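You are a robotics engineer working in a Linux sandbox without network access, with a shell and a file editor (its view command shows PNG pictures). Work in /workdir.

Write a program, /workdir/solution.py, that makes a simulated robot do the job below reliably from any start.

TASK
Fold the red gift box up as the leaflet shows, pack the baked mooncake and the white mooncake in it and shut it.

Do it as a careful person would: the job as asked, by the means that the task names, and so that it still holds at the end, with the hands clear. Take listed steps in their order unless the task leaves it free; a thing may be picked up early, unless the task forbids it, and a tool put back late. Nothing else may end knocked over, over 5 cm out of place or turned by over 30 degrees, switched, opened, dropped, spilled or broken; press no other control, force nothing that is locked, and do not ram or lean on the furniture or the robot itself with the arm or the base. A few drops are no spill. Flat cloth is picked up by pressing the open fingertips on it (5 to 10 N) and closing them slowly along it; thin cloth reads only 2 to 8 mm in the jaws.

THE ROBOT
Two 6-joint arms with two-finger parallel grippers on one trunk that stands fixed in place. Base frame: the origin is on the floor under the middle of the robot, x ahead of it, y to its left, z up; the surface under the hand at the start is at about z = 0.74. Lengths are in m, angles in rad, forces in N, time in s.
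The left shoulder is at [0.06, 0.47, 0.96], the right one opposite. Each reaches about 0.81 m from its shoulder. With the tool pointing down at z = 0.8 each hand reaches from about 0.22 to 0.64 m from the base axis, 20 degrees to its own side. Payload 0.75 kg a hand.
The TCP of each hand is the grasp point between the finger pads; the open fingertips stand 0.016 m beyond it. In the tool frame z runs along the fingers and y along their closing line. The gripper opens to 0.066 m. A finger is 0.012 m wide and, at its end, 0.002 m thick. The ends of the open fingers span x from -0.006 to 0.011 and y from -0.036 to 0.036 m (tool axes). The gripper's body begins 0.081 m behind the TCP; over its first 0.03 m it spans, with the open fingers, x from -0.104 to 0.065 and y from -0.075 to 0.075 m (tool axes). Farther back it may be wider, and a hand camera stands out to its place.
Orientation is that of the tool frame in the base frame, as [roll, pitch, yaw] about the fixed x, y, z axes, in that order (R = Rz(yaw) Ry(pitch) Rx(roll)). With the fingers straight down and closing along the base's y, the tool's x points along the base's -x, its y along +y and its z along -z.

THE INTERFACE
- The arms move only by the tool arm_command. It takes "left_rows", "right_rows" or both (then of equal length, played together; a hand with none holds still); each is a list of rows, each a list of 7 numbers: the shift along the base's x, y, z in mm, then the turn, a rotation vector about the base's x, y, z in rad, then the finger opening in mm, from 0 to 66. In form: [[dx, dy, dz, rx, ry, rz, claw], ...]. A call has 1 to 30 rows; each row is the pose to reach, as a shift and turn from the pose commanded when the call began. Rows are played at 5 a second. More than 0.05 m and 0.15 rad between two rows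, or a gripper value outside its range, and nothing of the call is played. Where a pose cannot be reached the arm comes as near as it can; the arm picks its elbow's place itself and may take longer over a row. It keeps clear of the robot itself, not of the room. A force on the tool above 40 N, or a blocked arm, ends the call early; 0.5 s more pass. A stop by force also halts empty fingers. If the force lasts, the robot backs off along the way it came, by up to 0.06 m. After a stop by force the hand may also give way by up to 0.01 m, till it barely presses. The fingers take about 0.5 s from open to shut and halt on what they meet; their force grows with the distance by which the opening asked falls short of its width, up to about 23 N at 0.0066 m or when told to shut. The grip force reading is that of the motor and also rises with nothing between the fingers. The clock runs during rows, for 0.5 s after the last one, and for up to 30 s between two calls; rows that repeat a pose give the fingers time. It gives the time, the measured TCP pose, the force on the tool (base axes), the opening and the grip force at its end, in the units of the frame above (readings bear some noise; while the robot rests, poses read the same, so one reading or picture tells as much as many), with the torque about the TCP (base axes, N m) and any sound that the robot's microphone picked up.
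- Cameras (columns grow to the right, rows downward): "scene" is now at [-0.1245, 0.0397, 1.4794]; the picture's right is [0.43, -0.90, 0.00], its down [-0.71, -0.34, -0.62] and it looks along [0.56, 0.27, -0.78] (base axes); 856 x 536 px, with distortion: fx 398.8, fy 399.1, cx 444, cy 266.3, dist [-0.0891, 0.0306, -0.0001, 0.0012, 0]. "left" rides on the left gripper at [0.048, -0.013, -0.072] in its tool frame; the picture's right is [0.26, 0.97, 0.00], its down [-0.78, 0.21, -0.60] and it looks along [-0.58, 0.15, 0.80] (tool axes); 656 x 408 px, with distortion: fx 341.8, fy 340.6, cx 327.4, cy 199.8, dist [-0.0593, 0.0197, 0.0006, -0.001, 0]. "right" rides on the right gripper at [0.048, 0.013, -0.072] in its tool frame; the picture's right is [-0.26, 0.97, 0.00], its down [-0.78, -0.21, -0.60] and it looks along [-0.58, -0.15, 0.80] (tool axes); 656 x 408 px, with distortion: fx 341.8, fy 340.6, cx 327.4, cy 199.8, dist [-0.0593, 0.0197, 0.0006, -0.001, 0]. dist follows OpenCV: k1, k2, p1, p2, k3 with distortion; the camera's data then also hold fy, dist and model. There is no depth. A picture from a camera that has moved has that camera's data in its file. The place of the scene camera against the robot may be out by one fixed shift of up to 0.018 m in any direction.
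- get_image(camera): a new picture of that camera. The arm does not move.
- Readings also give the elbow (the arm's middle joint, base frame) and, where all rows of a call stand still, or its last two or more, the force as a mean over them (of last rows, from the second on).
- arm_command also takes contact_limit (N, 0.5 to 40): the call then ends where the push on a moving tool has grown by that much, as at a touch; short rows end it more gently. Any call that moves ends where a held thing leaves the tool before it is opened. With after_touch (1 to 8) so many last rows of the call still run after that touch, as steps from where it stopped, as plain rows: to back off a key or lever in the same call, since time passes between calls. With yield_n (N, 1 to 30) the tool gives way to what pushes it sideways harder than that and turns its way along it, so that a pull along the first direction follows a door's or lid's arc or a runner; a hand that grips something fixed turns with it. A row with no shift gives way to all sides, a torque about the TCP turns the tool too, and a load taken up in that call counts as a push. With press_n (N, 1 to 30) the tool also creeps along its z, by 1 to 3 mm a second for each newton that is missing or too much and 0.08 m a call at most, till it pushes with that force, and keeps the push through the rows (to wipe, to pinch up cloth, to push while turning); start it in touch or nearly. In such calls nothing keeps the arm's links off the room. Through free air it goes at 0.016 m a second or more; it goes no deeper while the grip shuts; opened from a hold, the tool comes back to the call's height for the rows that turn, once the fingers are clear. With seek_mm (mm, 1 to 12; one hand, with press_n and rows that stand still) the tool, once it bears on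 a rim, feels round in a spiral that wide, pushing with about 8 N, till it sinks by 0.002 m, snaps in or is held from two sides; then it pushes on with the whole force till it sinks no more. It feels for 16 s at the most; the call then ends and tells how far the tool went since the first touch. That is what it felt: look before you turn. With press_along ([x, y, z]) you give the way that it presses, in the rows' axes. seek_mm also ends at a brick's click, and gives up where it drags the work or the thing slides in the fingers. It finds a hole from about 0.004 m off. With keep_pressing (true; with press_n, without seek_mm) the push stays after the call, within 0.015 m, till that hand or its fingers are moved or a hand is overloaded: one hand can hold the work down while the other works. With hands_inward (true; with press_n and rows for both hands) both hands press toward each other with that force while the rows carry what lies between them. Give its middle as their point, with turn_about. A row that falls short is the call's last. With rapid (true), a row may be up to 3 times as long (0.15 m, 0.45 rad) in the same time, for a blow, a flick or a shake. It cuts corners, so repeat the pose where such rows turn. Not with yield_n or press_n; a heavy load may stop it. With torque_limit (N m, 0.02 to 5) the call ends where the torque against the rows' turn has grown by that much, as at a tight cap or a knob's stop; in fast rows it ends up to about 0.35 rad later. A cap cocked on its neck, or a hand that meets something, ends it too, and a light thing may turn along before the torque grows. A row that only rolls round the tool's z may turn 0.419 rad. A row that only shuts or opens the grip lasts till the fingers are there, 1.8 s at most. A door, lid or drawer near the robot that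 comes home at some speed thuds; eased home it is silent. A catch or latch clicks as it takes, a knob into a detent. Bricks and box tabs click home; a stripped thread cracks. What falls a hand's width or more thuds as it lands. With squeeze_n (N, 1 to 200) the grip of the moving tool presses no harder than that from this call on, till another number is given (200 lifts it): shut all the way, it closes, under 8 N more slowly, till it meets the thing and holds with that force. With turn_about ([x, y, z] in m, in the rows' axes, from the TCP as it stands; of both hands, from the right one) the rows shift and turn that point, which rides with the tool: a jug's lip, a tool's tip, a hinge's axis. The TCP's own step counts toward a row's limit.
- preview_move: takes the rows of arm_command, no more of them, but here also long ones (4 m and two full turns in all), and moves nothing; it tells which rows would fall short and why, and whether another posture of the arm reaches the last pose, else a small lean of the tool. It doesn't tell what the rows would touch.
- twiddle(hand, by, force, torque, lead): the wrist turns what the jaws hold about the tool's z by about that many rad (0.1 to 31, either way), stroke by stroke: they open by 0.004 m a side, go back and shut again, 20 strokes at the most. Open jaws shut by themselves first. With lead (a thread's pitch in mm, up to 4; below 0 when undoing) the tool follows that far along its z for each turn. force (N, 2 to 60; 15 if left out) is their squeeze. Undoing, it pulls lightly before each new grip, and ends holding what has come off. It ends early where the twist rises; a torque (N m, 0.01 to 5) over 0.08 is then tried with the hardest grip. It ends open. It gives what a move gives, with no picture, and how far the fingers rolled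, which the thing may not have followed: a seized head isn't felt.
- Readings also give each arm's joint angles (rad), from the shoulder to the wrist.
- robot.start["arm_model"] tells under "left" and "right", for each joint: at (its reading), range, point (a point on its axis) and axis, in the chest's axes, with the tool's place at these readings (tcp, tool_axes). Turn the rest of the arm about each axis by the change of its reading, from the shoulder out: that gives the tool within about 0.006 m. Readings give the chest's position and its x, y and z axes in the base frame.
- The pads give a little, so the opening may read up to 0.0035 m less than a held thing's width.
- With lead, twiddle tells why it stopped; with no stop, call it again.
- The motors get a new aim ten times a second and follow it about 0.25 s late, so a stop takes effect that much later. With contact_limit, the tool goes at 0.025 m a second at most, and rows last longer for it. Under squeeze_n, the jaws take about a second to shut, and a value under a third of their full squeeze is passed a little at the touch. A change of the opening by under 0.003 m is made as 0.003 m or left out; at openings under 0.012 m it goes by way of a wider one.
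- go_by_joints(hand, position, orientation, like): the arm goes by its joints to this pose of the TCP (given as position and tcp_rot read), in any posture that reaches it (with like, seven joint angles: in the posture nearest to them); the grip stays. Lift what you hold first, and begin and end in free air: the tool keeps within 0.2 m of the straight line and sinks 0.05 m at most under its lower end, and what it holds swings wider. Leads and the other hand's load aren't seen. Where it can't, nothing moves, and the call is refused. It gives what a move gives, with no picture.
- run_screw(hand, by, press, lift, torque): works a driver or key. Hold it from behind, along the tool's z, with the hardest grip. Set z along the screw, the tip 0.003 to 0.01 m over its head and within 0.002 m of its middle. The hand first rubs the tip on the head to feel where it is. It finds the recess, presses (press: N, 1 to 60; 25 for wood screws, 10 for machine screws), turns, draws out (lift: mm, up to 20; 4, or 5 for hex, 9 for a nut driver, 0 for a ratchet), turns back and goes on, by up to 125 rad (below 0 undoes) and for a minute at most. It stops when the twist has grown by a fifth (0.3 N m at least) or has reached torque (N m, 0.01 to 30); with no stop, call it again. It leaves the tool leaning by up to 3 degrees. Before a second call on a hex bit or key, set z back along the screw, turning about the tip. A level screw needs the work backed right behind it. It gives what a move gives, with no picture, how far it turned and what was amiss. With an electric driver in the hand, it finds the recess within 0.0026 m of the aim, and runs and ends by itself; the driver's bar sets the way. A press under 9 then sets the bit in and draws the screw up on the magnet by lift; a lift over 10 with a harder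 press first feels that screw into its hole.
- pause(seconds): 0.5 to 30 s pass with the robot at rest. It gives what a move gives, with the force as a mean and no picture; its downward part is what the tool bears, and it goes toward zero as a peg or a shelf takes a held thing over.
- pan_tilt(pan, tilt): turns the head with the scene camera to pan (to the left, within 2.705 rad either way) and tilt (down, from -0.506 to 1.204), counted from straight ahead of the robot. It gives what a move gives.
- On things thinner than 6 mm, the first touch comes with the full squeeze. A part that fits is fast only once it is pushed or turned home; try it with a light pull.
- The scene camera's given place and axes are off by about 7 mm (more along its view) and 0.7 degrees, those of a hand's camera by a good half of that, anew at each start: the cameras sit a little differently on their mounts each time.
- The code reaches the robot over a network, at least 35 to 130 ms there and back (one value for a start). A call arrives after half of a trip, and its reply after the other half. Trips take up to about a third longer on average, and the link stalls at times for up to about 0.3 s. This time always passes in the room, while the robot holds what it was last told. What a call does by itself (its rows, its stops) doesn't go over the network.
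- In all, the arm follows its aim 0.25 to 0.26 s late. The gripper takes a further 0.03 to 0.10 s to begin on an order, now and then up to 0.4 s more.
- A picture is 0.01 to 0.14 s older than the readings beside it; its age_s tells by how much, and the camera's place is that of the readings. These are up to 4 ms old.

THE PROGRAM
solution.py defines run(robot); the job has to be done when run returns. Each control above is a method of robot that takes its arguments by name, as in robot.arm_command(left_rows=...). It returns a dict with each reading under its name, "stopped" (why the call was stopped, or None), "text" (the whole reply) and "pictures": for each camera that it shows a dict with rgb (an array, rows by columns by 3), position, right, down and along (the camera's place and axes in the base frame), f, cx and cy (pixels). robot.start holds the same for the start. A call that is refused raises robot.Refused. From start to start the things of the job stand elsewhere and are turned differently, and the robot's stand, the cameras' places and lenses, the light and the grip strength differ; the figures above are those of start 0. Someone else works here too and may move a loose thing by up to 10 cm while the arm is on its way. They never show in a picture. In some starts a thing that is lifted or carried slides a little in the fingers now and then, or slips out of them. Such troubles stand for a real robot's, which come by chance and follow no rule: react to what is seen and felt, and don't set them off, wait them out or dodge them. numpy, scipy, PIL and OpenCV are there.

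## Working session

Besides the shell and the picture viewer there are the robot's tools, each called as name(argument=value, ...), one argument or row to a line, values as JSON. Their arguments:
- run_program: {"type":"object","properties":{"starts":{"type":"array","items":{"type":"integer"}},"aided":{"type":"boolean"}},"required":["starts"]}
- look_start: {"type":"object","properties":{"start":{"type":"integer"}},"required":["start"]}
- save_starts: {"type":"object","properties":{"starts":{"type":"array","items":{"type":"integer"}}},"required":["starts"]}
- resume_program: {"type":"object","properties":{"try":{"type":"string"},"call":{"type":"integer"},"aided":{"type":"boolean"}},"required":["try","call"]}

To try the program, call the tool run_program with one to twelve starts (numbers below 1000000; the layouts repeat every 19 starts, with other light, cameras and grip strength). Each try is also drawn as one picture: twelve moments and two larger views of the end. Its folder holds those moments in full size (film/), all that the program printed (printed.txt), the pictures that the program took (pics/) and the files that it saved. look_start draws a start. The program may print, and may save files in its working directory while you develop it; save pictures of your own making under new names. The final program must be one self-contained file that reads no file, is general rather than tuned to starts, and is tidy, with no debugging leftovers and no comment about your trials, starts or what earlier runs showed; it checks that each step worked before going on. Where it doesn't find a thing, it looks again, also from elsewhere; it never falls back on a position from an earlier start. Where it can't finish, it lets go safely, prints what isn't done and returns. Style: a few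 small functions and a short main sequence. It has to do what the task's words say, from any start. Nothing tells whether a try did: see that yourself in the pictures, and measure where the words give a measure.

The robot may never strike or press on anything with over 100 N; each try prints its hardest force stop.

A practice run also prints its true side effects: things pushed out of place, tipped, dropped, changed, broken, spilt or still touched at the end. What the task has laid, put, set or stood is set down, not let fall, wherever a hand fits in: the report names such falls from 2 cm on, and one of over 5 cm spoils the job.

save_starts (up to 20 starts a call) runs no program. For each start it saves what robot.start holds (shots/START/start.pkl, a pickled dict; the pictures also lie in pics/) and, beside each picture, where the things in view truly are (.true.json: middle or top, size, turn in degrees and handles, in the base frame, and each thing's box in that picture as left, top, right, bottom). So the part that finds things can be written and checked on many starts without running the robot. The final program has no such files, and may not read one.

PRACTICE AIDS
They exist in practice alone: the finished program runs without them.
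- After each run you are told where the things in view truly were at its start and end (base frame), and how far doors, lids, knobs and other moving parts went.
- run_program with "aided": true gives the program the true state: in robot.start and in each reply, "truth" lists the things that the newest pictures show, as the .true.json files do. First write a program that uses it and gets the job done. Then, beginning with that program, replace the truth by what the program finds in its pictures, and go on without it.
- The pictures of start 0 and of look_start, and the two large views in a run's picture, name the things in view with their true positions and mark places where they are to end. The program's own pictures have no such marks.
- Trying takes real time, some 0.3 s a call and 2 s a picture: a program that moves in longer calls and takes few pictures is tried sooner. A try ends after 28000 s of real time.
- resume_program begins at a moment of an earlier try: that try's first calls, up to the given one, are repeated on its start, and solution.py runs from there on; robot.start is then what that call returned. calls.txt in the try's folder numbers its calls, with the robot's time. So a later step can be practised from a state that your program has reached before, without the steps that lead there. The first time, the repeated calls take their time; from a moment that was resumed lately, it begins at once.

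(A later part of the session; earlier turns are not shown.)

run_program(
  starts=[21,36,30,34,20,23,24,27,28,29,31,38],
  aided=true,
)

```text
start 21: the program ran to its end; ended at 1702 s after 814 calls; force stops 0; side effects: none; picture: runs/101_start21/film.png
truly, at the start (base frame, m): red gift box middle [0.37, 0.329, 0.741], turned 56.0 degrees; baked mooncake middle [0.439, -0.107, 0.755], turned -16.0 degrees; red gift box inside top [0.369, 0.33, 0.743], turned 56.0 degrees; white mooncake middle [0.292, 0.063, 0.755], turned -56.0 degrees; red gift box left front ear middle [0.375, 0.197, 0.741], turned to -0.0 degrees (shut 90.0, open 0.0); red gift box back wall middle [0.306, 0.372, 0.741], turned to -0.0 degrees (shut 90.0, open 0.0); red gift box left back ear middle [0.247, 0.283, 0.741], turned to 0.0 degrees (shut 90.0, open 0.0); red gift box left side middle [0.31, 0.24, 0.741], turned to -0.0 degrees (shut 90.0, open 0.0); red gift box lid middle [0.246, 0.412, 0.741], turned to -0.0 degrees (shut 90.0, open 0.0); red gift box left lid wing middle [0.192, 0.335, 0.741], turned to 0.0 degrees (shut 90.0, open 0.0); red gift box front wall middle [0.434, 0.286, 0.741], turned to -0.0 degrees (shut 90.0, open 0.0); red gift box right back ear middle [0.366, 0.461, 0.741], turned to 0.0 degrees (shut 90.0, open 0.0); red gift box right side middle [0.43, 0.418, 0.741], turned to -0.0 degrees (shut 90.0, open 0.0); red gift box lid flap middle [0.19, 0.45, 0.741], turned to -0.0 degrees (shut 90.0, open 0.0); red gift box right lid wing middle [0.297, 0.492, 0.741], turned to 0.0 degrees (shut 90.0, open 0.0); red gift box wall top middle [0.458, 0.27, 0.741], turned to -0.0 degrees (shut 90.0, open 0.0)
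truly, at the end (base frame, m): red gift box middle [0.403, -0.059, 0.741], turned 1.0 degrees; red gift box wall top middle [0.404, -0.108, 0.793], turned to 80.9 degrees (shut 90.0, open 0.0); red gift box front wall middle [0.404, -0.111, 0.767], turned to 89.5 degrees (shut 90.0, open 0.0); red gift box inner wall middle [0.404, -0.104, 0.768], turned to 98.2 degrees (shut 90.0, open 0.0); red gift box lid flap middle [0.404, -0.099, 0.769], turned to 85.7 degrees (shut 90.0, open 0.0); red gift box left side middle [0.322, -0.061, 0.767], turned to 90.0 degrees (shut 90.0, open 0.0); red gift box left lid wing middle [0.327, -0.056, 0.774], turned to 95.0 degrees (shut 90.0, open 0.0); red gift box lid middle [0.403, -0.052, 0.791], turned to 94.0 degrees (shut 90.0, open 0.0); red gift box right lid wing middle [0.477, -0.052, 0.774], turned to 98.1 degrees (shut 90.0, open 0.0); red gift box back wall middle [0.402, -0.007, 0.767], turned to 87.6 degrees (shut 90.0, open 0.0); red gift box right side middle [0.485, -0.057, 0.767], turned to 89.9 degrees (shut 90.0, open 0.0); red gift box right back ear middle [0.455, -0.01, 0.767], turned to 89.5 degrees (shut 90.0, open 0.0); altar set leaflet middle [0.601, -0.134, 0.873], turned 88.0 degrees; gift box leaflet middle [0.601, 0.626, 0.873], turned -90.0 degrees
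truly, parts that move: red gift box left front ear turns from 90 (shut) to 0 (open) degrees: -0 at the start, -73.4 to 166.5 on the way, 89.6 at the end; red gift box back wall turns from 90 (shut) to 0 (open) degrees: -0 at the start, -0.2 to 90.5 on the way, 87.6 at the end; red gift box left back ear turns from 90 (shut) to 0 (open) degrees: 0 at the start, -73.4 to 162.4 on the way, 89.5 at the end; red gift box left side turns from 90 (shut) to 0 (open) degrees: -0 at the start, -0 to 159.4 on the way, 90 at the end; red gift box lid turns from 90 (shut) to 0 (open) degrees: -0 at the start, -1.3 to 94 on the way, 94 at the end; red gift box left lid wing turns from 90 (shut) to 0 (open) degrees: 0 at the start, 0 to 167.8 on the way, 95 at the end; red gift box front wall turns from 90 (shut) to 0 (open) degrees: -0 at the start, -0.2 to 90.6 on the way, 89.5 at the end; red gift box right back ear turns from 90 (shut) to 0 (open) degrees: 0 at the start, -39.5 to 167.4 on the way, 89.5 at the end
shut back=90 flap=84 lid=91 | back=87.6 lid=94.0 flap=85.7 wing+=98.1 wing-=95.0 bear-=89.5 front=89.5 tab [-44.07, 1.6]

start 36: the program ran to its end; ended at 1690 s after 810 calls; force stops 0; side effects: none; picture: runs/101_start36/film.png
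truly, at the start (base frame, m): red gift box middle [0.415, 0.246, 0.741], turned 156.0 degrees; baked mooncake middle [0.45, -0.065, 0.755], turned -84.0 degrees; red gift box inside top [0.414, 0.244, 0.743], turned 156.0 degrees; white mooncake middle [0.45, -0.201, 0.755], turned 5.0 degrees; red gift box front wall middle [0.447, 0.316, 0.741], turned to -0.0 degrees (shut 90.0, open 0.0); red gift box wall top middle [0.458, 0.343, 0.741], turned to -0.0 degrees (shut 90.0, open 0.0); red gift box inner wall middle [0.47, 0.369, 0.741], turned to -0.0 degrees (shut 90.0, open 0.0); red gift box right front ear middle [0.349, 0.36, 0.741], turned to -0.0 degrees (shut 90.0, open 0.0); red gift box left front ear middle [0.544, 0.273, 0.741], turned to -0.0 degrees (shut 90.0, open 0.0); red gift box right side middle [0.317, 0.29, 0.741], turned to -0.0 degrees (shut 90.0, open 0.0); red gift box left side middle [0.513, 0.202, 0.741], turned to -0.0 degrees (shut 90.0, open 0.0); red gift box back wall middle [0.383, 0.175, 0.741], turned to -0.0 degrees (shut 90.0, open 0.0); red gift box right back ear middle [0.286, 0.219, 0.741], turned to 0.0 degrees (shut 90.0, open 0.0); red gift box left back ear middle [0.481, 0.132, 0.741], turned to 0.0 degrees (shut 90.0, open 0.0); red gift box lid middle [0.354, 0.11, 0.741], turned to -0.0 degrees (shut 90.0, open 0.0); red gift box right lid wing middle [0.267, 0.146, 0.741], turned to 0.0 degrees (shut 90.0, open 0.0)
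truly, at the end (base frame, m): red gift box middle [0.401, -0.074, 0.741], turned -3.0 degrees; baked mooncake middle [0.43, -0.073, 0.758], turned -97.0 degrees; red gift box wall top middle [0.398, -0.123, 0.793], turned to 86.9 degrees (shut 90.0, open 0.0); red gift box front wall middle [0.398, -0.126, 0.767], turned to 89.4 degrees (shut 90.0, open 0.0); red gift box inner wall middle [0.398, -0.119, 0.768], turned to 92.3 degrees (shut 90.0, open 0.0); red gift box lid flap middle [0.399, -0.114, 0.766], turned to 84.2 degrees (shut 90.0, open 0.0); red gift box left side middle [0.32, -0.069, 0.767], turned to 91.2 degrees (shut 90.0, open 0.0); red gift box left lid wing middle [0.325, -0.064, 0.772], turned to 90.8 degrees (shut 90.0, open 0.0); red gift box lid middle [0.401, -0.067, 0.79], turned to 95.5 degrees (shut 90.0, open 0.0); red gift box right front ear middle [0.45, -0.125, 0.766], turned to 89.6 degrees (shut 90.0, open 0.0); red gift box left back ear middle [0.351, -0.023, 0.766], turned to 89.5 degrees (shut 90.0, open 0.0); red gift box right lid wing middle [0.476, -0.073, 0.772], turned to 95.9 degrees (shut 90.0, open 0.0); red gift box right side middle [0.482, -0.079, 0.767], turned to 91.4 degrees (shut 90.0, open 0.0); red gift box back wall middle [0.404, -0.022, 0.767], turned to 87.7 degrees (shut 90.0, open 0.0); red gift box right back ear middle [0.456, -0.029, 0.766], turned to 89.5 degrees (shut 90.0, open 0.0); altar set leaflet middle [0.641, -0.18, 0.873], turned 90.0 degrees
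truly, parts that move: red gift box front wall turns from 90 (shut) to 0 (open) degrees: -0 at the start, -0.5 to 90.5 on the way, 89.4 at the end; red gift box wall top turns from 90 (shut) to 0 (open) degrees: -0 at the start, -0.1 to 96.7 on the way, 86.9 at the end; red gift box inner wall turns from 90 (shut) to 0 (open) degrees: -0 at the start, -1.6 to 109.2 on the way, 92.3 at the end; red gift box right front ear turns from 90 (shut) to 0 (open) degrees: -0 at the start, -76.5 to 167.6 on the way, 89.6 at the end; red gift box left front ear turns from 90 (shut) to 0 (open) degrees: -0 at the start, -74.6 to 167.2 on the way, 89.6 at the end; red gift box right side turns from 90 (shut) to 0 (open) degrees: -0 at the start, -0 to 160.4 on the way, 91.4 at the end; red gift box left side turns from 90 (shut) to 0 (open) degrees: -0 at the start, -0 to 159.8 on the way, 91.2 at the end; red gift box back wall turns from 90 (shut) to 0 (open) degrees: -0 at the start, -0.1 to 90.5 on the way, 87.7 at the end
TROUBLE lay_out () the right arm stopped short: stopped in row 9 (right hand): the held thing left the tool; the commanded pose is
shut back=90 flap=84 lid=94 | back=87.7 lid=95.5 flap=84.2 wing+=95.9 wing-=90.8 bear-=89.5 front=89.4 tab [-44.07, 0.9]

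start 30: the program ran to its end; ended at 1752 s after 826 calls; force stops 0; side effects: none; picture: runs/101_start30/film.png
truly, at the start (base frame, m): red gift box middle [0.384, 0.244, 0.741], turned 144.0 degrees; baked mooncake middle [0.442, -0.091, 0.755], turned -170.0 degrees; red gift box inside top [0.383, 0.243, 0.743], turned 144.0 degrees; white mooncake middle [0.365, -0.066, 0.755], turned 91.0 degrees; red gift box left lid wing middle [0.37, 0.066, 0.741], turned to 0.0 degrees (shut 90.0, open 0.0); red gift box lid flap middle [0.255, 0.07, 0.741], turned to -0.0 degrees (shut 90.0, open 0.0); red gift box lid middle [0.295, 0.124, 0.741], turned to -0.0 degrees (shut 90.0, open 0.0); red gift box left back ear middle [0.424, 0.119, 0.741], turned to 0.0 degrees (shut 90.0, open 0.0); red gift box back wall middle [0.338, 0.182, 0.741], turned to -0.0 degrees (shut 90.0, open 0.0); red gift box right side middle [0.297, 0.308, 0.741], turned to -0.0 degrees (shut 90.0, open 0.0); red gift box right back ear middle [0.252, 0.246, 0.741], turned to 0.0 degrees (shut 90.0, open 0.0); red gift box front wall middle [0.429, 0.306, 0.741], turned to -0.0 degrees (shut 90.0, open 0.0); red gift box right front ear middle [0.343, 0.37, 0.741], turned to -0.0 degrees (shut 90.0, open 0.0); red gift box wall top middle [0.447, 0.33, 0.741], turned to -0.0 degrees (shut 90.0, open 0.0); red gift box right lid wing middle [0.218, 0.178, 0.741], turned to 0.0 degrees (shut 90.0, open 0.0); red gift box left side middle [0.47, 0.181, 0.741], turned to -0.0 degrees (shut 90.0, open 0.0)
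truly, at the end (base frame, m): red gift box middle [0.408, -0.081, 0.741], turned 3.0 degrees; red gift box wall top middle [0.411, -0.13, 0.793], turned to 89.9 degrees (shut 90.0, open 0.0); red gift box front wall middle [0.411, -0.133, 0.767], turned to 89.4 degrees (shut 90.0, open 0.0); red gift box left side middle [0.327, -0.085, 0.767], turned to 90.4 degrees (shut 90.0, open 0.0); red gift box inner wall middle [0.411, -0.126, 0.767], turned to 89.3 degrees (shut 90.0, open 0.0); red gift box left lid wing middle [0.331, -0.08, 0.773], turned to 88.7 degrees (shut 90.0, open 0.0); red gift box lid flap middle [0.41, -0.122, 0.767], turned to 84.5 degrees (shut 90.0, open 0.0); red gift box lid middle [0.408, -0.074, 0.79], turned to 95.1 degrees (shut 90.0, open 0.0); red gift box left back ear middle [0.353, -0.036, 0.767], turned to 89.5 degrees (shut 90.0, open 0.0); red gift box back wall middle [0.406, -0.029, 0.767], turned to 87.7 degrees (shut 90.0, open 0.0); red gift box right lid wing middle [0.483, -0.072, 0.773], turned to 95.4 degrees (shut 90.0, open 0.0); red gift box right side middle [0.49, -0.078, 0.767], turned to 90.3 degrees (shut 90.0, open 0.0); altar set leaflet middle [0.641, -0.18, 0.873], turned 90.0 degrees; gift box leaflet middle [0.649, 0.58, 0.873], turned -90.0 degrees
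truly, parts that move: red gift box left lid wing turns from 90 (shut) to 0 (open) degrees: 0 at the start, 0 to 167.6 on the way, 88.7 at the end; red gift box lid flap turns from 90 (shut) to 0 (open) degrees: -0 at the start, -0 to 113.8 on the way, 84.5 at the end; red gift box lid turns from 90 (shut) to 0 (open) degrees: -0 at the start, -1.6 to 95.1 on the way, 95.1 at the end; red gift box left back ear turns from 90 (shut) to 0 (open) degrees: 0 at the start, -73.2 to 161.8 on the way, 89.5 at the end; red gift box back wall turns from 90 (shut) to 0 (open) degrees: -0 at the start, -0.1 to 90.6 on the way, 87.7 at the end; red gift box right side turns from 90 (shut) to 0 (open) degrees: -0 at the start, -0 to 154.5 on the way, 90.3 at the end; red gift box right back ear turns from 90 (shut) to 0 (open) degrees: 0 at the start, -51.4 to 166.2 on the way, 89.5 at the end; red gift box front wall turns from 90 (shut) to 0 (open) degrees: -0 at the start, -0.2 to 90.6 on the way, 89.4 at the end
TROUBLE crease ('side-',) the box is not where it was | bear+=-27 fear+=-30 side+=90 top=10 box [404.  49. 742.] 3 t0
shut back=90 flap=84 lid=93 | back=87.7 lid=95.1 flap=84.5 wing+=95.4 wing-=88.7 front=89.4 tab [-44.06, 0.55]

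start 34: the program ran to its end; ended at 3800 s after 1955 calls; force stops 0; side effects: br urn was pushed out of place; picture: runs/101_start34/film.png
truly, at the start (base frame, m): red gift box middle [0.422, 0.168, 0.741], turned -74.0 degrees; baked mooncake middle [0.483, -0.116, 0.755], turned 177.0 degrees; red gift box inside top [0.423, 0.168, 0.743], turned -74.0 degrees; white mooncake middle [0.385, -0.075, 0.755], turned 59.0 degrees; red gift box left side middle [0.391, 0.271, 0.741], turned to -0.0 degrees (shut 90.0, open 0.0); red gift box left back ear middle [0.465, 0.292, 0.741], turned to 0.0 degrees (shut 90.0, open 0.0); red gift box left front ear middle [0.317, 0.249, 0.741], turned to -0.0 degrees (shut 90.0, open 0.0); red gift box back wall middle [0.496, 0.19, 0.741], turned to -0.0 degrees (shut 90.0, open 0.0); red gift box front wall middle [0.347, 0.146, 0.741], turned to -0.0 degrees (shut 90.0, open 0.0); red gift box wall top middle [0.32, 0.138, 0.741], turned to -0.0 degrees (shut 90.0, open 0.0); red gift box left lid wing middle [0.54, 0.301, 0.741], turned to 0.0 degrees (shut 90.0, open 0.0); red gift box inner wall middle [0.292, 0.13, 0.741], turned to -0.0 degrees (shut 90.0, open 0.0); red gift box lid middle [0.565, 0.21, 0.741], turned to -0.0 degrees (shut 90.0, open 0.0); red gift box right side middle [0.452, 0.065, 0.741], turned to -0.0 degrees (shut 90.0, open 0.0); red gift box right back ear middle [0.525, 0.087, 0.741], turned to 0.0 degrees (shut 90.0, open 0.0); red gift box right front ear middle [0.377, 0.043, 0.741], turned to -0.0 degrees (shut 90.0, open 0.0)
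truly, at the end (base frame, m): red gift box middle [0.41, -0.078, 0.741], turned -1.0 degrees; red gift box wall top middle [0.409, -0.126, 0.793], turned to 87.3 degrees (shut 90.0, open 0.0); red gift box front wall middle [0.409, -0.129, 0.767], turned to 89.4 degrees (shut 90.0, open 0.0); red gift box inner wall middle [0.409, -0.122, 0.768], turned to 91.9 degrees (shut 90.0, open 0.0); red gift box lid flap middle [0.409, -0.118, 0.768], turned to 85.1 degrees (shut 90.0, open 0.0); red gift box left side middle [0.329, -0.076, 0.767], turned to 90.4 degrees (shut 90.0, open 0.0); red gift box left lid wing middle [0.334, -0.071, 0.773], turned to 93.1 degrees (shut 90.0, open 0.0); red gift box lid middle [0.41, -0.071, 0.791], turned to 94.6 degrees (shut 90.0, open 0.0); red gift box right front ear middle [0.461, -0.127, 0.767], turned to 89.6 degrees (shut 90.0, open 0.0); red gift box right lid wing middle [0.485, -0.074, 0.773], turned to 97.7 degrees (shut 90.0, open 0.0); red gift box back wall middle [0.411, -0.025, 0.767], turned to 87.7 degrees (shut 90.0, open 0.0); red gift box right side middle [0.492, -0.079, 0.767], turned to 90.4 degrees (shut 90.0, open 0.0); red gift box right back ear middle [0.464, -0.03, 0.767], turned to 89.5 degrees (shut 90.0, open 0.0); altar set leaflet middle [0.691, -0.23, 0.873], turned 90.0 degrees
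truly, parts that move: red gift box left side turns from 90 (shut) to 0 (open) degrees: -0 at the start, -0 to 159.5 on the way, 90.4 at the end; red gift box left back ear turns from 90 (shut) to 0 (open) degrees: 0 at the start, -73.6 to 164.2 on the way, 89.5 at the end; red gift box left front ear turns from 90 (shut) to 0 (open) degrees: -0 at the start, -73.6 to 165.6 on the way, 89.6 at the end; red gift box back wall turns from 90 (shut) to 0 (open) degrees: -0 at the start, -0.2 to 90.5 on the way, 87.7 at the end; red gift box front wall turns from 90 (shut) to 0 (open) degrees: -0 at the start, -0.2 to 90.6 on the way, 89.4 at the end; red gift box wall top turns from 90 (shut) to 0 (open) degrees: -0 at the start, -0.1 to 98.3 on the way, 87.3 at the end; red gift box left lid wing turns from 90 (shut) to 0 (open) degrees: 0 at the start, -5.4 to 168.3 on the way, 93.1 at the end; red gift box inner wall turns from 90 (shut) to 0 (open) degrees: -0 at the start, -1.3 to 109.1 on the way, 91.9 at the end
TROUBLE lay_out () the box does not slide |  box [530. 219. 741.] -83 t0
TROUBLE lay_out () the box does not slide |  box [530. 225. 742.] -85 t0
TROUBLE lay_out () the box does not slide |  box [531. 281. 741.] -100 t0
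TROUBLE lay_out () the box does not slide |  box [534. 274. 741.] -99 t0
TROUBLE lay_out () the box does not slide |  box [530. 267. 741.] -96 t0
shut back=90 flap=84 lid=92 | back=87.7 lid=94.6 flap=85.1 wing+=97.7 wing-=93.1 bear-=89.5 front=89.4 tab [-44.07, 0.85]

start 20: the program ran to its end; ended at 1577 s after 768 calls; force stops 0; side effects: none; picture: runs/101_start20/film.png
truly, at the start (base frame, m): red gift box middle [0.438, 0.278, 0.741], turned -101.0 degrees; baked mooncake middle [0.492, 0.054, 0.755], turned 72.0 degrees; red gift box inside top [0.44, 0.277, 0.743], turned -101.0 degrees; white mooncake middle [0.375, 0.058, 0.755], turned -150.0 degrees; red gift box left front ear middle [0.383, 0.398, 0.741], turned to -0.0 degrees (shut 90.0, open 0.0); red gift box left side middle [0.459, 0.383, 0.741], turned to -0.0 degrees (shut 90.0, open 0.0); red gift box front wall middle [0.362, 0.293, 0.741], turned to -0.0 degrees (shut 90.0, open 0.0); red gift box wall top middle [0.334, 0.298, 0.741], turned to -0.0 degrees (shut 90.0, open 0.0); red gift box inner wall middle [0.306, 0.304, 0.741], turned to -0.0 degrees (shut 90.0, open 0.0); red gift box left back ear middle [0.534, 0.368, 0.741], turned to 0.0 degrees (shut 90.0, open 0.0); red gift box back wall middle [0.514, 0.263, 0.741], turned to -0.0 degrees (shut 90.0, open 0.0); red gift box right front ear middle [0.341, 0.188, 0.741], turned to -0.0 degrees (shut 90.0, open 0.0); red gift box right side middle [0.417, 0.172, 0.741], turned to -0.0 degrees (shut 90.0, open 0.0); red gift box left lid wing middle [0.605, 0.341, 0.741], turned to 0.0 degrees (shut 90.0, open 0.0); red gift box lid middle [0.585, 0.249, 0.741], turned to -0.0 degrees (shut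 90.0, open 0.0); red gift box right back ear middle [0.493, 0.158, 0.741], turned to 0.0 degrees (shut 90.0, open 0.0)
truly, at the end (base frame, m): red gift box middle [0.406, -0.069, 0.741], turned 1.0 degrees; red gift box wall top middle [0.407, -0.117, 0.793], turned to 83.4 degrees (shut 90.0, open 0.0); red gift box front wall middle [0.407, -0.121, 0.767], turned to 89.5 degrees (shut 90.0, open 0.0); red gift box inner wall middle [0.406, -0.113, 0.768], turned to 95.8 degrees (shut 90.0, open 0.0); red gift box lid flap middle [0.406, -0.109, 0.767], turned to 85.0 degrees (shut 90.0, open 0.0); red gift box left side middle [0.324, -0.07, 0.767], turned to 90.3 degrees (shut 90.0, open 0.0); red gift box left lid wing middle [0.329, -0.064, 0.773], turned to 89.8 degrees (shut 90.0, open 0.0); red gift box lid middle [0.406, -0.062, 0.79], turned to 94.8 degrees (shut 90.0, open 0.0); red gift box right front ear middle [0.459, -0.116, 0.767], turned to 89.6 degrees (shut 90.0, open 0.0); red gift box right lid wing middle [0.48, -0.062, 0.773], turned to 97.8 degrees (shut 90.0, open 0.0); red gift box back wall middle [0.405, -0.016, 0.767], turned to 87.7 degrees (shut 90.0, open 0.0); red gift box right side middle [0.487, -0.068, 0.767], turned to 90.3 degrees (shut 90.0, open 0.0); red gift box right back ear middle [0.458, -0.02, 0.767], turned to 89.5 degrees (shut 90.0, open 0.0); gift box leaflet middle [0.58, 0.666, 0.873], turned -94.0 degrees
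truly, parts that move: red gift box left front ear turns from 90 (shut) to 0 (open) degrees: -0 at the start, -71.4 to 166.6 on the way, 89.6 at the end; red gift box left side turns from 90 (shut) to 0 (open) degrees: -0 at the start, -0 to 158.8 on the way, 90.3 at the end; red gift box front wall turns from 90 (shut) to 0 (open) degrees: -0 at the start, -0.2 to 90.5 on the way, 89.5 at the end; red gift box wall top turns from 90 (shut) to 0 (open) degrees: -0 at the start, -0.1 to 98.3 on the way, 83.4 at the end; red gift box inner wall turns from 90 (shut) to 0 (open) degrees: -0 at the start, -1.5 to 109.7 on the way, 95.8 at the end; red gift box left back ear turns from 90 (shut) to 0 (open) degrees: 0 at the start, -71.3 to 166.3 on the way, 89.5 at the end; red gift box back wall turns from 90 (shut) to 0 (open) degrees: -0 at the start, -0.2 to 90.6 on the way, 87.7 at the end; red gift box right front ear turns from 90 (shut) to 0 (open) degrees: -0 at the start, -70.6 to 167.1 on the way, 89.6 at the end
shut back=90 flap=84 lid=93 | back=87.7 lid=94.8 flap=85.0 wing+=97.8 wing-=89.8 front=89.5 tab [-44.11, 1.3]

start 23: the program ran to its end; ended at 1374 s after 689 calls; force stops 0; side effects: none; picture: runs/101_start23/film.png
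truly, at the start (base frame, m): red gift box middle [0.488, 0.297, 0.741], turned -77.0 degrees; baked mooncake middle [0.398, -0.089, 0.755], turned -83.0 degrees; red gift box inside top [0.489, 0.298, 0.743], turned -77.0 degrees; white mooncake middle [0.396, 0.07, 0.755], turned 85.0 degrees; red gift box inner wall middle [0.356, 0.267, 0.741], turned to -0.0 degrees (shut 90.0, open 0.0); red gift box wall top middle [0.384, 0.273, 0.741], turned to -0.0 degrees (shut 90.0, open 0.0); red gift box front wall middle [0.412, 0.28, 0.741], turned to -0.0 degrees (shut 90.0, open 0.0); red gift box left front ear middle [0.388, 0.384, 0.741], turned to -0.0 degrees (shut 90.0, open 0.0); red gift box left side middle [0.463, 0.402, 0.741], turned to -0.0 degrees (shut 90.0, open 0.0); red gift box right front ear middle [0.436, 0.176, 0.741], turned to -0.0 degrees (shut 90.0, open 0.0); red gift box right side middle [0.512, 0.193, 0.741], turned to -0.0 degrees (shut 90.0, open 0.0); red gift box back wall middle [0.563, 0.315, 0.741], turned to -0.0 degrees (shut 90.0, open 0.0); red gift box left back ear middle [0.538, 0.419, 0.741], turned to 0.0 degrees (shut 90.0, open 0.0); red gift box right back ear middle [0.587, 0.211, 0.741], turned to 0.0 degrees (shut 90.0, open 0.0); red gift box lid middle [0.633, 0.331, 0.741], turned to -0.0 degrees (shut 90.0, open 0.0); red gift box left lid wing middle [0.614, 0.424, 0.741], turned to 0.0 degrees (shut 90.0, open 0.0)
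truly, at the end (base frame, m): red gift box middle [0.412, -0.072, 0.741], turned 1.0 degrees; red gift box wall top middle [0.413, -0.121, 0.793], turned to 80.9 degrees (shut 90.0, open 0.0); red gift box front wall middle [0.413, -0.124, 0.767], turned to 89.5 degrees (shut 90.0, open 0.0); red gift box inner wall middle [0.413, -0.117, 0.768], turned to 98.2 degrees (shut 90.0, open 0.0); red gift box left side middle [0.331, -0.073, 0.767], turned to 90.4 degrees (shut 90.0, open 0.0); red gift box lid flap middle [0.413, -0.112, 0.765], turned to 83.4 degrees (shut 90.0, open 0.0); red gift box left lid wing middle [0.336, -0.067, 0.772], turned to 93.1 degrees (shut 90.0, open 0.0); red gift box lid middle [0.412, -0.065, 0.789], turned to 96.3 degrees (shut 90.0, open 0.0); red gift box right front ear middle [0.465, -0.12, 0.767], turned to 89.6 degrees (shut 90.0, open 0.0); red gift box back wall middle [0.411, -0.02, 0.767], turned to 87.8 degrees (shut 90.0, open 0.0); red gift box right lid wing middle [0.487, -0.065, 0.772], turned to 97.5 degrees (shut 90.0, open 0.0); red gift box right side middle [0.493, -0.071, 0.767], turned to 90.5 degrees (shut 90.0, open 0.0); red gift box right back ear middle [0.464, -0.023, 0.767], turned to 89.5 degrees (shut 90.0, open 0.0)
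truly, parts that move: red gift box inner wall turns from 90 (shut) to 0 (open) degrees: -0 at the start, -1.4 to 108.6 on the way, 98.2 at the end; red gift box wall top turns from 90 (shut) to 0 (open) degrees: -0 at the start, -0 to 98.1 on the way, 80.9 at the end; red gift box front wall turns from 90 (shut) to 0 (open) degrees: -0 at the start, -0.2 to 90.6 on the way, 89.5 at the end; red gift box left front ear turns from 90 (shut) to 0 (open) degrees: -0 at the start, -73.4 to 165.8 on the way, 89.6 at the end; red gift box left side turns from 90 (shut) to 0 (open) degrees: -0 at the start, -0 to 159.4 on the way, 90.4 at the end; red gift box right front ear turns from 90 (shut) to 0 (open) degrees: -0 at the start, -77.3 to 168.1 on the way, 89.6 at the end; red gift box right side turns from 90 (shut) to 0 (open) degrees: -0 at the start, -0 to 160.7 on the way, 90.5 at the end; red gift box back wall turns from 90 (shut) to 0 (open) degrees: -0 at the start, -0.1 to 90.5 on the way, 87.8 at the end
shut back=91 flap=84 lid=94 | back=87.8 lid=96.3 flap=83.4 wing+=97.5 wing-=93.1 front=89.5 tab [-44.07, 1.6]

start 24: the program ran to its end; ended at 1808 s after 846 calls; force stops 0; side effects: altar set leaflet was pushed out of place; picture: runs/101_start24/film.png
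truly, at the start (base frame, m): red gift box middle [0.353, 0.338, 0.741], turned -92.0 degrees; baked mooncake middle [0.35, 0.093, 0.755], turned -165.0 degrees; red gift box inside top [0.354, 0.338, 0.743], turned -92.0 degrees; white mooncake middle [0.372, -0.035, 0.755], turned -83.0 degrees; red gift box left side middle [0.356, 0.446, 0.741], turned to -0.0 degrees (shut 90.0, open 0.0); red gift box left front ear middle [0.279, 0.448, 0.741], turned to -0.0 degrees (shut 90.0, open 0.0); red gift box right front ear middle [0.272, 0.234, 0.741], turned to -0.0 degrees (shut 90.0, open 0.0); red gift box right side middle [0.349, 0.231, 0.741], turned to -0.0 degrees (shut 90.0, open 0.0); red gift box left back ear middle [0.433, 0.443, 0.741], turned to 0.0 degrees (shut 90.0, open 0.0); red gift box front wall middle [0.275, 0.341, 0.741], turned to -0.0 degrees (shut 90.0, open 0.0); red gift box right back ear middle [0.426, 0.229, 0.741], turned to 0.0 degrees (shut 90.0, open 0.0); red gift box wall top middle [0.247, 0.342, 0.741], turned to -0.0 degrees (shut 90.0, open 0.0); red gift box back wall middle [0.43, 0.336, 0.741], turned to -0.0 degrees (shut 90.0, open 0.0); red gift box inner wall middle [0.218, 0.343, 0.741], turned to -0.0 degrees (shut 90.0, open 0.0); red gift box left lid wing middle [0.507, 0.428, 0.741], turned to 0.0 degrees (shut 90.0, open 0.0); red gift box lid middle [0.502, 0.334, 0.741], turned to -0.0 degrees (shut 90.0, open 0.0)
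truly, at the end (base frame, m): red gift box middle [0.405, -0.059, 0.741], turned 2.0 degrees; red gift box wall top middle [0.407, -0.107, 0.793], turned to 83.5 degrees (shut 90.0, open 0.0); red gift box front wall middle [0.407, -0.111, 0.767], turned to 89.5 degrees (shut 90.0, open 0.0); red gift box inner wall middle [0.407, -0.103, 0.768], turned to 95.7 degrees (shut 90.0, open 0.0); red gift box lid flap middle [0.407, -0.099, 0.77], turned to 86.2 degrees (shut 90.0, open 0.0); red gift box left side middle [0.324, -0.061, 0.767], turned to 90.1 degrees (shut 90.0, open 0.0); red gift box left lid wing middle [0.329, -0.056, 0.774], turned to 92.6 degrees (shut 90.0, open 0.0); red gift box lid middle [0.405, -0.052, 0.792], turned to 93.5 degrees (shut 90.0, open 0.0); red gift box right front ear middle [0.459, -0.106, 0.767], turned to 89.6 degrees (shut 90.0, open 0.0); red gift box right lid wing middle [0.48, -0.051, 0.774], turned to 96.1 degrees (shut 90.0, open 0.0); red gift box back wall middle [0.404, -0.006, 0.767], turned to 87.6 degrees (shut 90.0, open 0.0); red gift box right side middle [0.487, -0.056, 0.767], turned to 89.8 degrees (shut 90.0, open 0.0); red gift box right back ear middle [0.457, -0.009, 0.767], turned to 89.5 degrees (shut 90.0, open 0.0); altar set leaflet middle [0.591, -0.134, 0.873], turned 93.0 degrees; gift box leaflet middle [0.598, 0.68, 0.873], turned -90.0 degrees
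truly, parts that move: red gift box left side turns from 90 (shut) to 0 (open) degrees: -0 at the start, -0 to 158.6 on the way, 90.1 at the end; red gift box left front ear turns from 90 (shut) to 0 (open) degrees: -0 at the start, -70.7 to 166.3 on the way, 89.6 at the end; red gift box right front ear turns from 90 (shut) to 0 (open) degrees: -0 at the start, -40.2 to 164.6 on the way, 89.6 at the end; red gift box right side turns from 90 (shut) to 0 (open) degrees: -0 at the start, -0 to 149.7 on the way, 89.8 at the end; red gift box left back ear turns from 90 (shut) to 0 (open) degrees: 0 at the start, -70.7 to 167 on the way, 89.5 at the end; red gift box front wall turns from 90 (shut) to 0 (open) degrees: -0 at the start, -0.2 to 90.6 on the way, 89.5 at the end; red gift box right back ear turns from 90 (shut) to 0 (open) degrees: 0 at the start, -35 to 167 on the way, 89.5 at the end; red gift box wall top turns from 90 (shut) to 0 (open) degrees: -0 at the start, -0 to 97.5 on the way, 83.5 at the end
shut back=90 flap=84 lid=91 | back=87.6 lid=93.5 flap=86.2 wing+=96.1 wing-=92.6 bear-=89.5 front=89.5 tab [-44.11, 1.29]

start 27: the program ran to its end; ended at 1438 s after 706 calls; force stops 0; side effects: none; picture: runs/101_start27/film.png
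truly, at the start (base frame, m): red gift box middle [0.427, 0.29, 0.741], turned -62.0 degrees; baked mooncake middle [0.453, 0.065, 0.755], turned -141.0 degrees; red gift box inside top [0.429, 0.291, 0.743], turned -62.0 degrees; white mooncake middle [0.368, -0.044, 0.755], turned -163.0 degrees; red gift box left side middle [0.377, 0.384, 0.741], turned to -0.0 degrees (shut 90.0, open 0.0); red gift box left front ear middle [0.308, 0.348, 0.741], turned to -0.0 degrees (shut 90.0, open 0.0); red gift box front wall middle [0.359, 0.253, 0.741], turned to -0.0 degrees (shut 90.0, open 0.0); red gift box wall top middle [0.334, 0.24, 0.741], turned to -0.0 degrees (shut 90.0, open 0.0); red gift box left back ear middle [0.445, 0.42, 0.741], turned to 0.0 degrees (shut 90.0, open 0.0); red gift box inner wall middle [0.308, 0.226, 0.741], turned to -0.0 degrees (shut 90.0, open 0.0); red gift box back wall middle [0.495, 0.326, 0.741], turned to -0.0 degrees (shut 90.0, open 0.0); red gift box right side middle [0.478, 0.195, 0.741], turned to -0.0 degrees (shut 90.0, open 0.0); red gift box right front ear middle [0.409, 0.159, 0.741], turned to -0.0 degrees (shut 90.0, open 0.0); red gift box left lid wing middle [0.517, 0.444, 0.741], turned to 0.0 degrees (shut 90.0, open 0.0); red gift box lid middle [0.559, 0.36, 0.741], turned to -0.0 degrees (shut 90.0, open 0.0); red gift box right back ear middle [0.545, 0.231, 0.741], turned to 0.0 degrees (shut 90.0, open 0.0)
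truly, at the end (base frame, m): red gift box middle [0.405, -0.073, 0.741], turned 1.0 degrees; red gift box left front ear middle [0.353, -0.122, 0.767], turned to 89.6 degrees (shut 90.0, open 0.0); red gift box wall top middle [0.406, -0.122, 0.793], turned to 86.2 degrees (shut 90.0, open 0.0); red gift box front wall middle [0.406, -0.125, 0.767], turned to 89.4 degrees (shut 90.0, open 0.0); red gift box inner wall middle [0.405, -0.118, 0.768], turned to 93.0 degrees (shut 90.0, open 0.0); red gift box lid flap middle [0.405, -0.113, 0.765], turned to 83.3 degrees (shut 90.0, open 0.0); red gift box left side middle [0.324, -0.074, 0.767], turned to 90.4 degrees (shut 90.0, open 0.0); red gift box left lid wing middle [0.328, -0.068, 0.772], turned to 91.0 degrees (shut 90.0, open 0.0); red gift box lid middle [0.405, -0.066, 0.789], turned to 96.3 degrees (shut 90.0, open 0.0); red gift box right front ear middle [0.457, -0.121, 0.767], turned to 89.6 degrees (shut 90.0, open 0.0); red gift box left back ear middle [0.352, -0.025, 0.767], turned to 89.5 degrees (shut 90.0, open 0.0); red gift box right lid wing middle [0.48, -0.067, 0.772], turned to 96.3 degrees (shut 90.0, open 0.0); red gift box back wall middle [0.405, -0.021, 0.767], turned to 87.8 degrees (shut 90.0, open 0.0); red gift box right side middle [0.486, -0.072, 0.767], turned to 90.7 degrees (shut 90.0, open 0.0); red gift box right back ear middle [0.457, -0.024, 0.767], turned to 89.5 degrees (shut 90.0, open 0.0)
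truly, parts that move: red gift box left side turns from 90 (shut) to 0 (open) degrees: -0 at the start, -0 to 159.3 on the way, 90.4 at the end; red gift box left front ear turns from 90 (shut) to 0 (open) degrees: -0 at the start, -72.9 to 167.1 on the way, 89.6 at the end; red gift box front wall turns from 90 (shut) to 0 (open) degrees: -0 at the start, -0.2 to 90.6 on the way, 89.4 at the end; red gift box wall top turns from 90 (shut) to 0 (open) degrees: -0 at the start, -0 to 98.3 on the way, 86.2 at the end; red gift box left back ear turns from 90 (shut) to 0 (open) degrees: 0 at the start, -72.9 to 158.5 on the way, 89.5 at the end; red gift box inner wall turns from 90 (shut) to 0 (open) degrees: -0 at the start, -1 to 110.6 on the way, 93 at the end; red gift box back wall turns from 90 (shut) to 0 (open) degrees: -0 at the start, -0.2 to 90.5 on the way, 87.8 at the end; red gift box right side turns from 90 (shut) to 0 (open) degrees: -0 at the start, -0 to 160.7 on the way, 90.7 at the end
shut back=90 flap=84 lid=94 | back=87.8 lid=96.3 flap=83.3 wing+=96.3 wing-=91.0 front=89.4 tab [-44.08, 0.98]

start 28: the program ran to its end; ended at 1575 s after 756 calls; force stops 0; side effects: none; picture: runs/101_start28/film.png
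truly, at the start (base frame, m): red gift box middle [0.409, 0.222, 0.741], turned 85.0 degrees; baked mooncake middle [0.407, -0.109, 0.755], turned -19.0 degrees; red gift box inside top [0.408, 0.222, 0.743], turned 85.0 degrees; white mooncake middle [0.473, 0.053, 0.755], turned 23.0 degrees; red gift box right front ear middle [0.496, 0.322, 0.741], turned to -0.0 degrees (shut 90.0, open 0.0); red gift box right side middle [0.419, 0.329, 0.741], turned to -0.0 degrees (shut 90.0, open 0.0); red gift box front wall middle [0.486, 0.215, 0.741], turned to -0.0 degrees (shut 90.0, open 0.0); red gift box wall top middle [0.515, 0.213, 0.741], turned to -0.0 degrees (shut 90.0, open 0.0); red gift box inner wall middle [0.544, 0.21, 0.741], turned to -0.0 degrees (shut 90.0, open 0.0); red gift box right back ear middle [0.342, 0.335, 0.741], turned to 0.0 degrees (shut 90.0, open 0.0); red gift box back wall middle [0.332, 0.229, 0.741], turned to -0.0 degrees (shut 90.0, open 0.0); red gift box left back ear middle [0.324, 0.122, 0.741], turned to 0.0 degrees (shut 90.0, open 0.0); red gift box left side middle [0.4, 0.115, 0.741], turned to -0.0 degrees (shut 90.0, open 0.0); red gift box right lid wing middle [0.266, 0.329, 0.741], turned to 0.0 degrees (shut 90.0, open 0.0); red gift box left front ear middle [0.477, 0.109, 0.741], turned to -0.0 degrees (shut 90.0, open 0.0); red gift box left lid wing middle [0.25, 0.141, 0.741], turned to 0.0 degrees (shut 90.0, open 0.0)
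truly, at the end (base frame, m): red gift box middle [0.397, -0.074, 0.741], turned 0.0 degrees; baked mooncake middle [0.367, -0.074, 0.758], turned -17.0 degrees; red gift box wall top middle [0.398, -0.122, 0.792], turned to 90.9 degrees (shut 90.0, open 0.0); red gift box front wall middle [0.398, -0.126, 0.767], turned to 89.4 degrees (shut 90.0, open 0.0); red gift box inner wall middle [0.398, -0.119, 0.767], turned to 88.3 degrees (shut 90.0, open 0.0); red gift box lid flap middle [0.398, -0.114, 0.765], turned to 83.3 degrees (shut 90.0, open 0.0); red gift box left side middle [0.316, -0.074, 0.767], turned to 90.4 degrees (shut 90.0, open 0.0); red gift box left lid wing middle [0.321, -0.068, 0.772], turned to 93.1 degrees (shut 90.0, open 0.0); red gift box lid middle [0.397, -0.067, 0.789], turned to 96.3 degrees (shut 90.0, open 0.0); red gift box right front ear middle [0.45, -0.122, 0.767], turned to 89.6 degrees (shut 90.0, open 0.0); red gift box back wall middle [0.397, -0.021, 0.767], turned to 87.8 degrees (shut 90.0, open 0.0); red gift box right lid wing middle [0.472, -0.068, 0.772], turned to 97.2 degrees (shut 90.0, open 0.0); red gift box right side middle [0.479, -0.074, 0.767], turned to 90.4 degrees (shut 90.0, open 0.0); red gift box right back ear middle [0.45, -0.025, 0.767], turned to 89.5 degrees (shut 90.0, open 0.0); altar set leaflet middle [0.641, -0.08, 0.873], turned 90.0 degrees
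truly, parts that move: red gift box right front ear turns from 90 (shut) to 0 (open) degrees: -0 at the start, -78 to 167.5 on the way, 89.6 at the end; red gift box right side turns from 90 (shut) to 0 (open) degrees: -0 at the start, -0 to 160.8 on the way, 90.4 at the end; red gift box front wall turns from 90 (shut) to 0 (open) degrees: -0 at the start, -0.2 to 90.6 on the way, 89.4 at the end; red gift box wall top turns from 90 (shut) to 0 (open) degrees: -0 at the start, -0.1 to 98.1 on the way, 90.9 at the end; red gift box inner wall turns from 90 (shut) to 0 (open) degrees: -0 at the start, -0.3 to 109.5 on the way, 88.3 at the end; red gift box right back ear turns from 90 (shut) to 0 (open) degrees: 0 at the start, -77.9 to 167.9 on the way, 89.5 at the end; red gift box back wall turns from 90 (shut) to 0 (open) degrees: -0 at the start, -0.3 to 90.6 on the way, 87.8 at the end; red gift box left back ear turns from 90 (shut) to 0 (open) degrees: 0 at the start, -73.9 to 167.3 on the way, 89.5 at the end
shut back=90 flap=84 lid=93 | back=87.8 lid=96.3 flap=83.3 wing+=97.2 wing-=93.1 front=89.4 tab [-44.06, 0.43]

start 29: the program ran to its end; ended at 1703 s after 815 calls; force stops 0; side effects: none; picture: runs/101_start29/film.png
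truly, at the start (base frame, m): red gift box middle [0.44, 0.232, 0.741], turned -90.0 degrees; baked mooncake middle [0.429, 0.013, 0.755], turned 80.0 degrees; red gift box inside top [0.442, 0.232, 0.743], turned -90.0 degrees; white mooncake middle [0.443, -0.114, 0.755], turned 51.0 degrees; red gift box right front ear middle [0.362, 0.125, 0.741], turned to -0.0 degrees (shut 90.0, open 0.0); red gift box front wall middle [0.363, 0.232, 0.741], turned to -0.0 degrees (shut 90.0, open 0.0); red gift box wall top middle [0.334, 0.233, 0.741], turned to -0.0 degrees (shut 90.0, open 0.0); red gift box inner wall middle [0.305, 0.233, 0.741], turned to -0.0 degrees (shut 90.0, open 0.0); red gift box right side middle [0.439, 0.125, 0.741], turned to -0.0 degrees (shut 90.0, open 0.0); red gift box left front ear middle [0.363, 0.339, 0.741], turned to -0.0 degrees (shut 90.0, open 0.0); red gift box left side middle [0.44, 0.339, 0.741], turned to -0.0 degrees (shut 90.0, open 0.0); red gift box right back ear middle [0.516, 0.125, 0.741], turned to 0.0 degrees (shut 90.0, open 0.0); red gift box back wall middle [0.517, 0.232, 0.741], turned to -0.0 degrees (shut 90.0, open 0.0); red gift box left back ear middle [0.517, 0.339, 0.741], turned to 0.0 degrees (shut 90.0, open 0.0); altar set leaflet middle [0.641, -0.18, 0.873], turned 90.0 degrees; red gift box lid middle [0.589, 0.231, 0.741], turned to -0.0 degrees (shut 90.0, open 0.0)
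truly, at the end (base frame, m): red gift box middle [0.406, -0.072, 0.741], turned 1.0 degrees; red gift box wall top middle [0.406, -0.121, 0.793], turned to 85.5 degrees (shut 90.0, open 0.0); red gift box front wall middle [0.406, -0.124, 0.767], turned to 89.5 degrees (shut 90.0, open 0.0); red gift box inner wall middle [0.406, -0.117, 0.768], turned to 93.7 degrees (shut 90.0, open 0.0); red gift box lid flap middle [0.406, -0.112, 0.768], turned to 85.1 degrees (shut 90.0, open 0.0); red gift box left side middle [0.324, -0.073, 0.767], turned to 90.5 degrees (shut 90.0, open 0.0); red gift box left lid wing middle [0.33, -0.068, 0.773], turned to 93.0 degrees (shut 90.0, open 0.0); red gift box lid middle [0.406, -0.065, 0.791], turned to 94.6 degrees (shut 90.0, open 0.0); red gift box left back ear middle [0.352, -0.024, 0.767], turned to 89.5 degrees (shut 90.0, open 0.0); red gift box back wall middle [0.405, -0.02, 0.767], turned to 87.7 degrees (shut 90.0, open 0.0); red gift box right lid wing middle [0.481, -0.066, 0.773], turned to 96.8 degrees (shut 90.0, open 0.0); red gift box right side middle [0.487, -0.071, 0.767], turned to 90.5 degrees (shut 90.0, open 0.0); altar set leaflet middle [0.641, -0.18, 0.873], turned 90.0 degrees
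truly, parts that move: red gift box right front ear turns from 90 (shut) to 0 (open) degrees: -0 at the start, -77.2 to 166 on the way, 89.6 at the end; red gift box front wall turns from 90 (shut) to 0 (open) degrees: -0 at the start, -0.2 to 90.6 on the way, 89.5 at the end; red gift box wall top turns from 90 (shut) to 0 (open) degrees: -0 at the start, -0 to 98.2 on the way, 85.5 at the end; red gift box inner wall turns from 90 (shut) to 0 (open) degrees: -0 at the start, -1.5 to 109.1 on the way, 93.7 at the end; red gift box right side turns from 90 (shut) to 0 (open) degrees: -0 at the start, -0 to 160.6 on the way, 90.5 at the end; red gift box left front ear turns from 90 (shut) to 0 (open) degrees: -0 at the start, -72.9 to 164.1 on the way, 89.6 at the end; red gift box left side turns from 90 (shut) to 0 (open) degrees: -0 at the start, -0 to 159.2 on the way, 90.5 at the end; red gift box right back ear turns from 90 (shut) to 0 (open) degrees: 0 at the start, -77.2 to 165.4 on the way, 89.5 at the end
TROUBLE fold_ear ('bear-',) the box is not where it was | bear+=86 bear-=48 fear+=105 fear-=92 side+=89 side-=75 top=10 box [401. 
shut back=90 flap=84 lid=92 | back=87.7 lid=94.6 flap=85.1 wing+=96.8 wing-=93.0 front=89.5 tab [-44.09, 1.05]

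start 31: the program ran to its end; ended at 1444 s after 700 calls; force stops 0; side effects: none; picture: runs/101_start31/film.png
truly, at the start (base frame, m): red gift box middle [0.429, 0.289, 0.741], turned -61.0 degrees; baked mooncake middle [0.534, 0.003, 0.755], turned 86.0 degrees; red gift box inside top [0.43, 0.29, 0.743], turned -61.0 degrees; white mooncake middle [0.384, -0.065, 0.755], turned -170.0 degrees; red gift box front wall middle [0.361, 0.251, 0.741], turned to -0.0 degrees (shut 90.0, open 0.0); red gift box left front ear middle [0.309, 0.344, 0.741], turned to -0.0 degrees (shut 90.0, open 0.0); red gift box wall top middle [0.336, 0.237, 0.741], turned to -0.0 degrees (shut 90.0, open 0.0); red gift box left side middle [0.376, 0.382, 0.741], turned to -0.0 degrees (shut 90.0, open 0.0); red gift box inner wall middle [0.311, 0.223, 0.741], turned to -0.0 degrees (shut 90.0, open 0.0); red gift box back wall middle [0.496, 0.327, 0.741], turned to -0.0 degrees (shut 90.0, open 0.0); red gift box left back ear middle [0.443, 0.42, 0.741], turned to 0.0 degrees (shut 90.0, open 0.0); red gift box right front ear middle [0.413, 0.158, 0.741], turned to -0.0 degrees (shut 90.0, open 0.0); red gift box right side middle [0.481, 0.195, 0.741], turned to -0.0 degrees (shut 90.0, open 0.0); red gift box right back ear middle [0.548, 0.233, 0.741], turned to 0.0 degrees (shut 90.0, open 0.0); red gift box left lid wing middle [0.515, 0.445, 0.741], turned to 0.0 degrees (shut 90.0, open 0.0); red gift box lid middle [0.559, 0.362, 0.741], turned to -0.0 degrees (shut 90.0, open 0.0)
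truly, at the end (base frame, m): red gift box middle [0.398, -0.075, 0.741], turned 1.0 degrees; red gift box left front ear middle [0.346, -0.124, 0.767], turned to 89.6 degrees (shut 90.0, open 0.0); red gift box wall top middle [0.398, -0.123, 0.793], turned to 86.6 degrees (shut 90.0, open 0.0); red gift box front wall middle [0.398, -0.127, 0.767], turned to 89.4 degrees (shut 90.0, open 0.0); red gift box inner wall middle [0.398, -0.12, 0.768], turned to 92.5 degrees (shut 90.0, open 0.0); red gift box lid flap middle [0.398, -0.115, 0.768], turned to 85.5 degrees (shut 90.0, open 0.0); red gift box left side middle [0.316, -0.076, 0.767], turned to 90.3 degrees (shut 90.0, open 0.0); red gift box left lid wing middle [0.322, -0.07, 0.773], turned to 94.2 degrees (shut 90.0, open 0.0); red gift box lid middle [0.398, -0.068, 0.791], turned to 94.3 degrees (shut 90.0, open 0.0); red gift box right front ear middle [0.45, -0.123, 0.767], turned to 89.6 degrees (shut 90.0, open 0.0); red gift box right lid wing middle [0.472, -0.069, 0.774], turned to 98.6 degrees (shut 90.0, open 0.0); red gift box back wall middle [0.397, -0.022, 0.767], turned to 87.7 degrees (shut 90.0, open 0.0); red gift box right side middle [0.479, -0.074, 0.767], turned to 90.4 degrees (shut 90.0, open 0.0); red gift box right back ear middle [0.45, -0.026, 0.767], turned to 89.5 degrees (shut 90.0, open 0.0)
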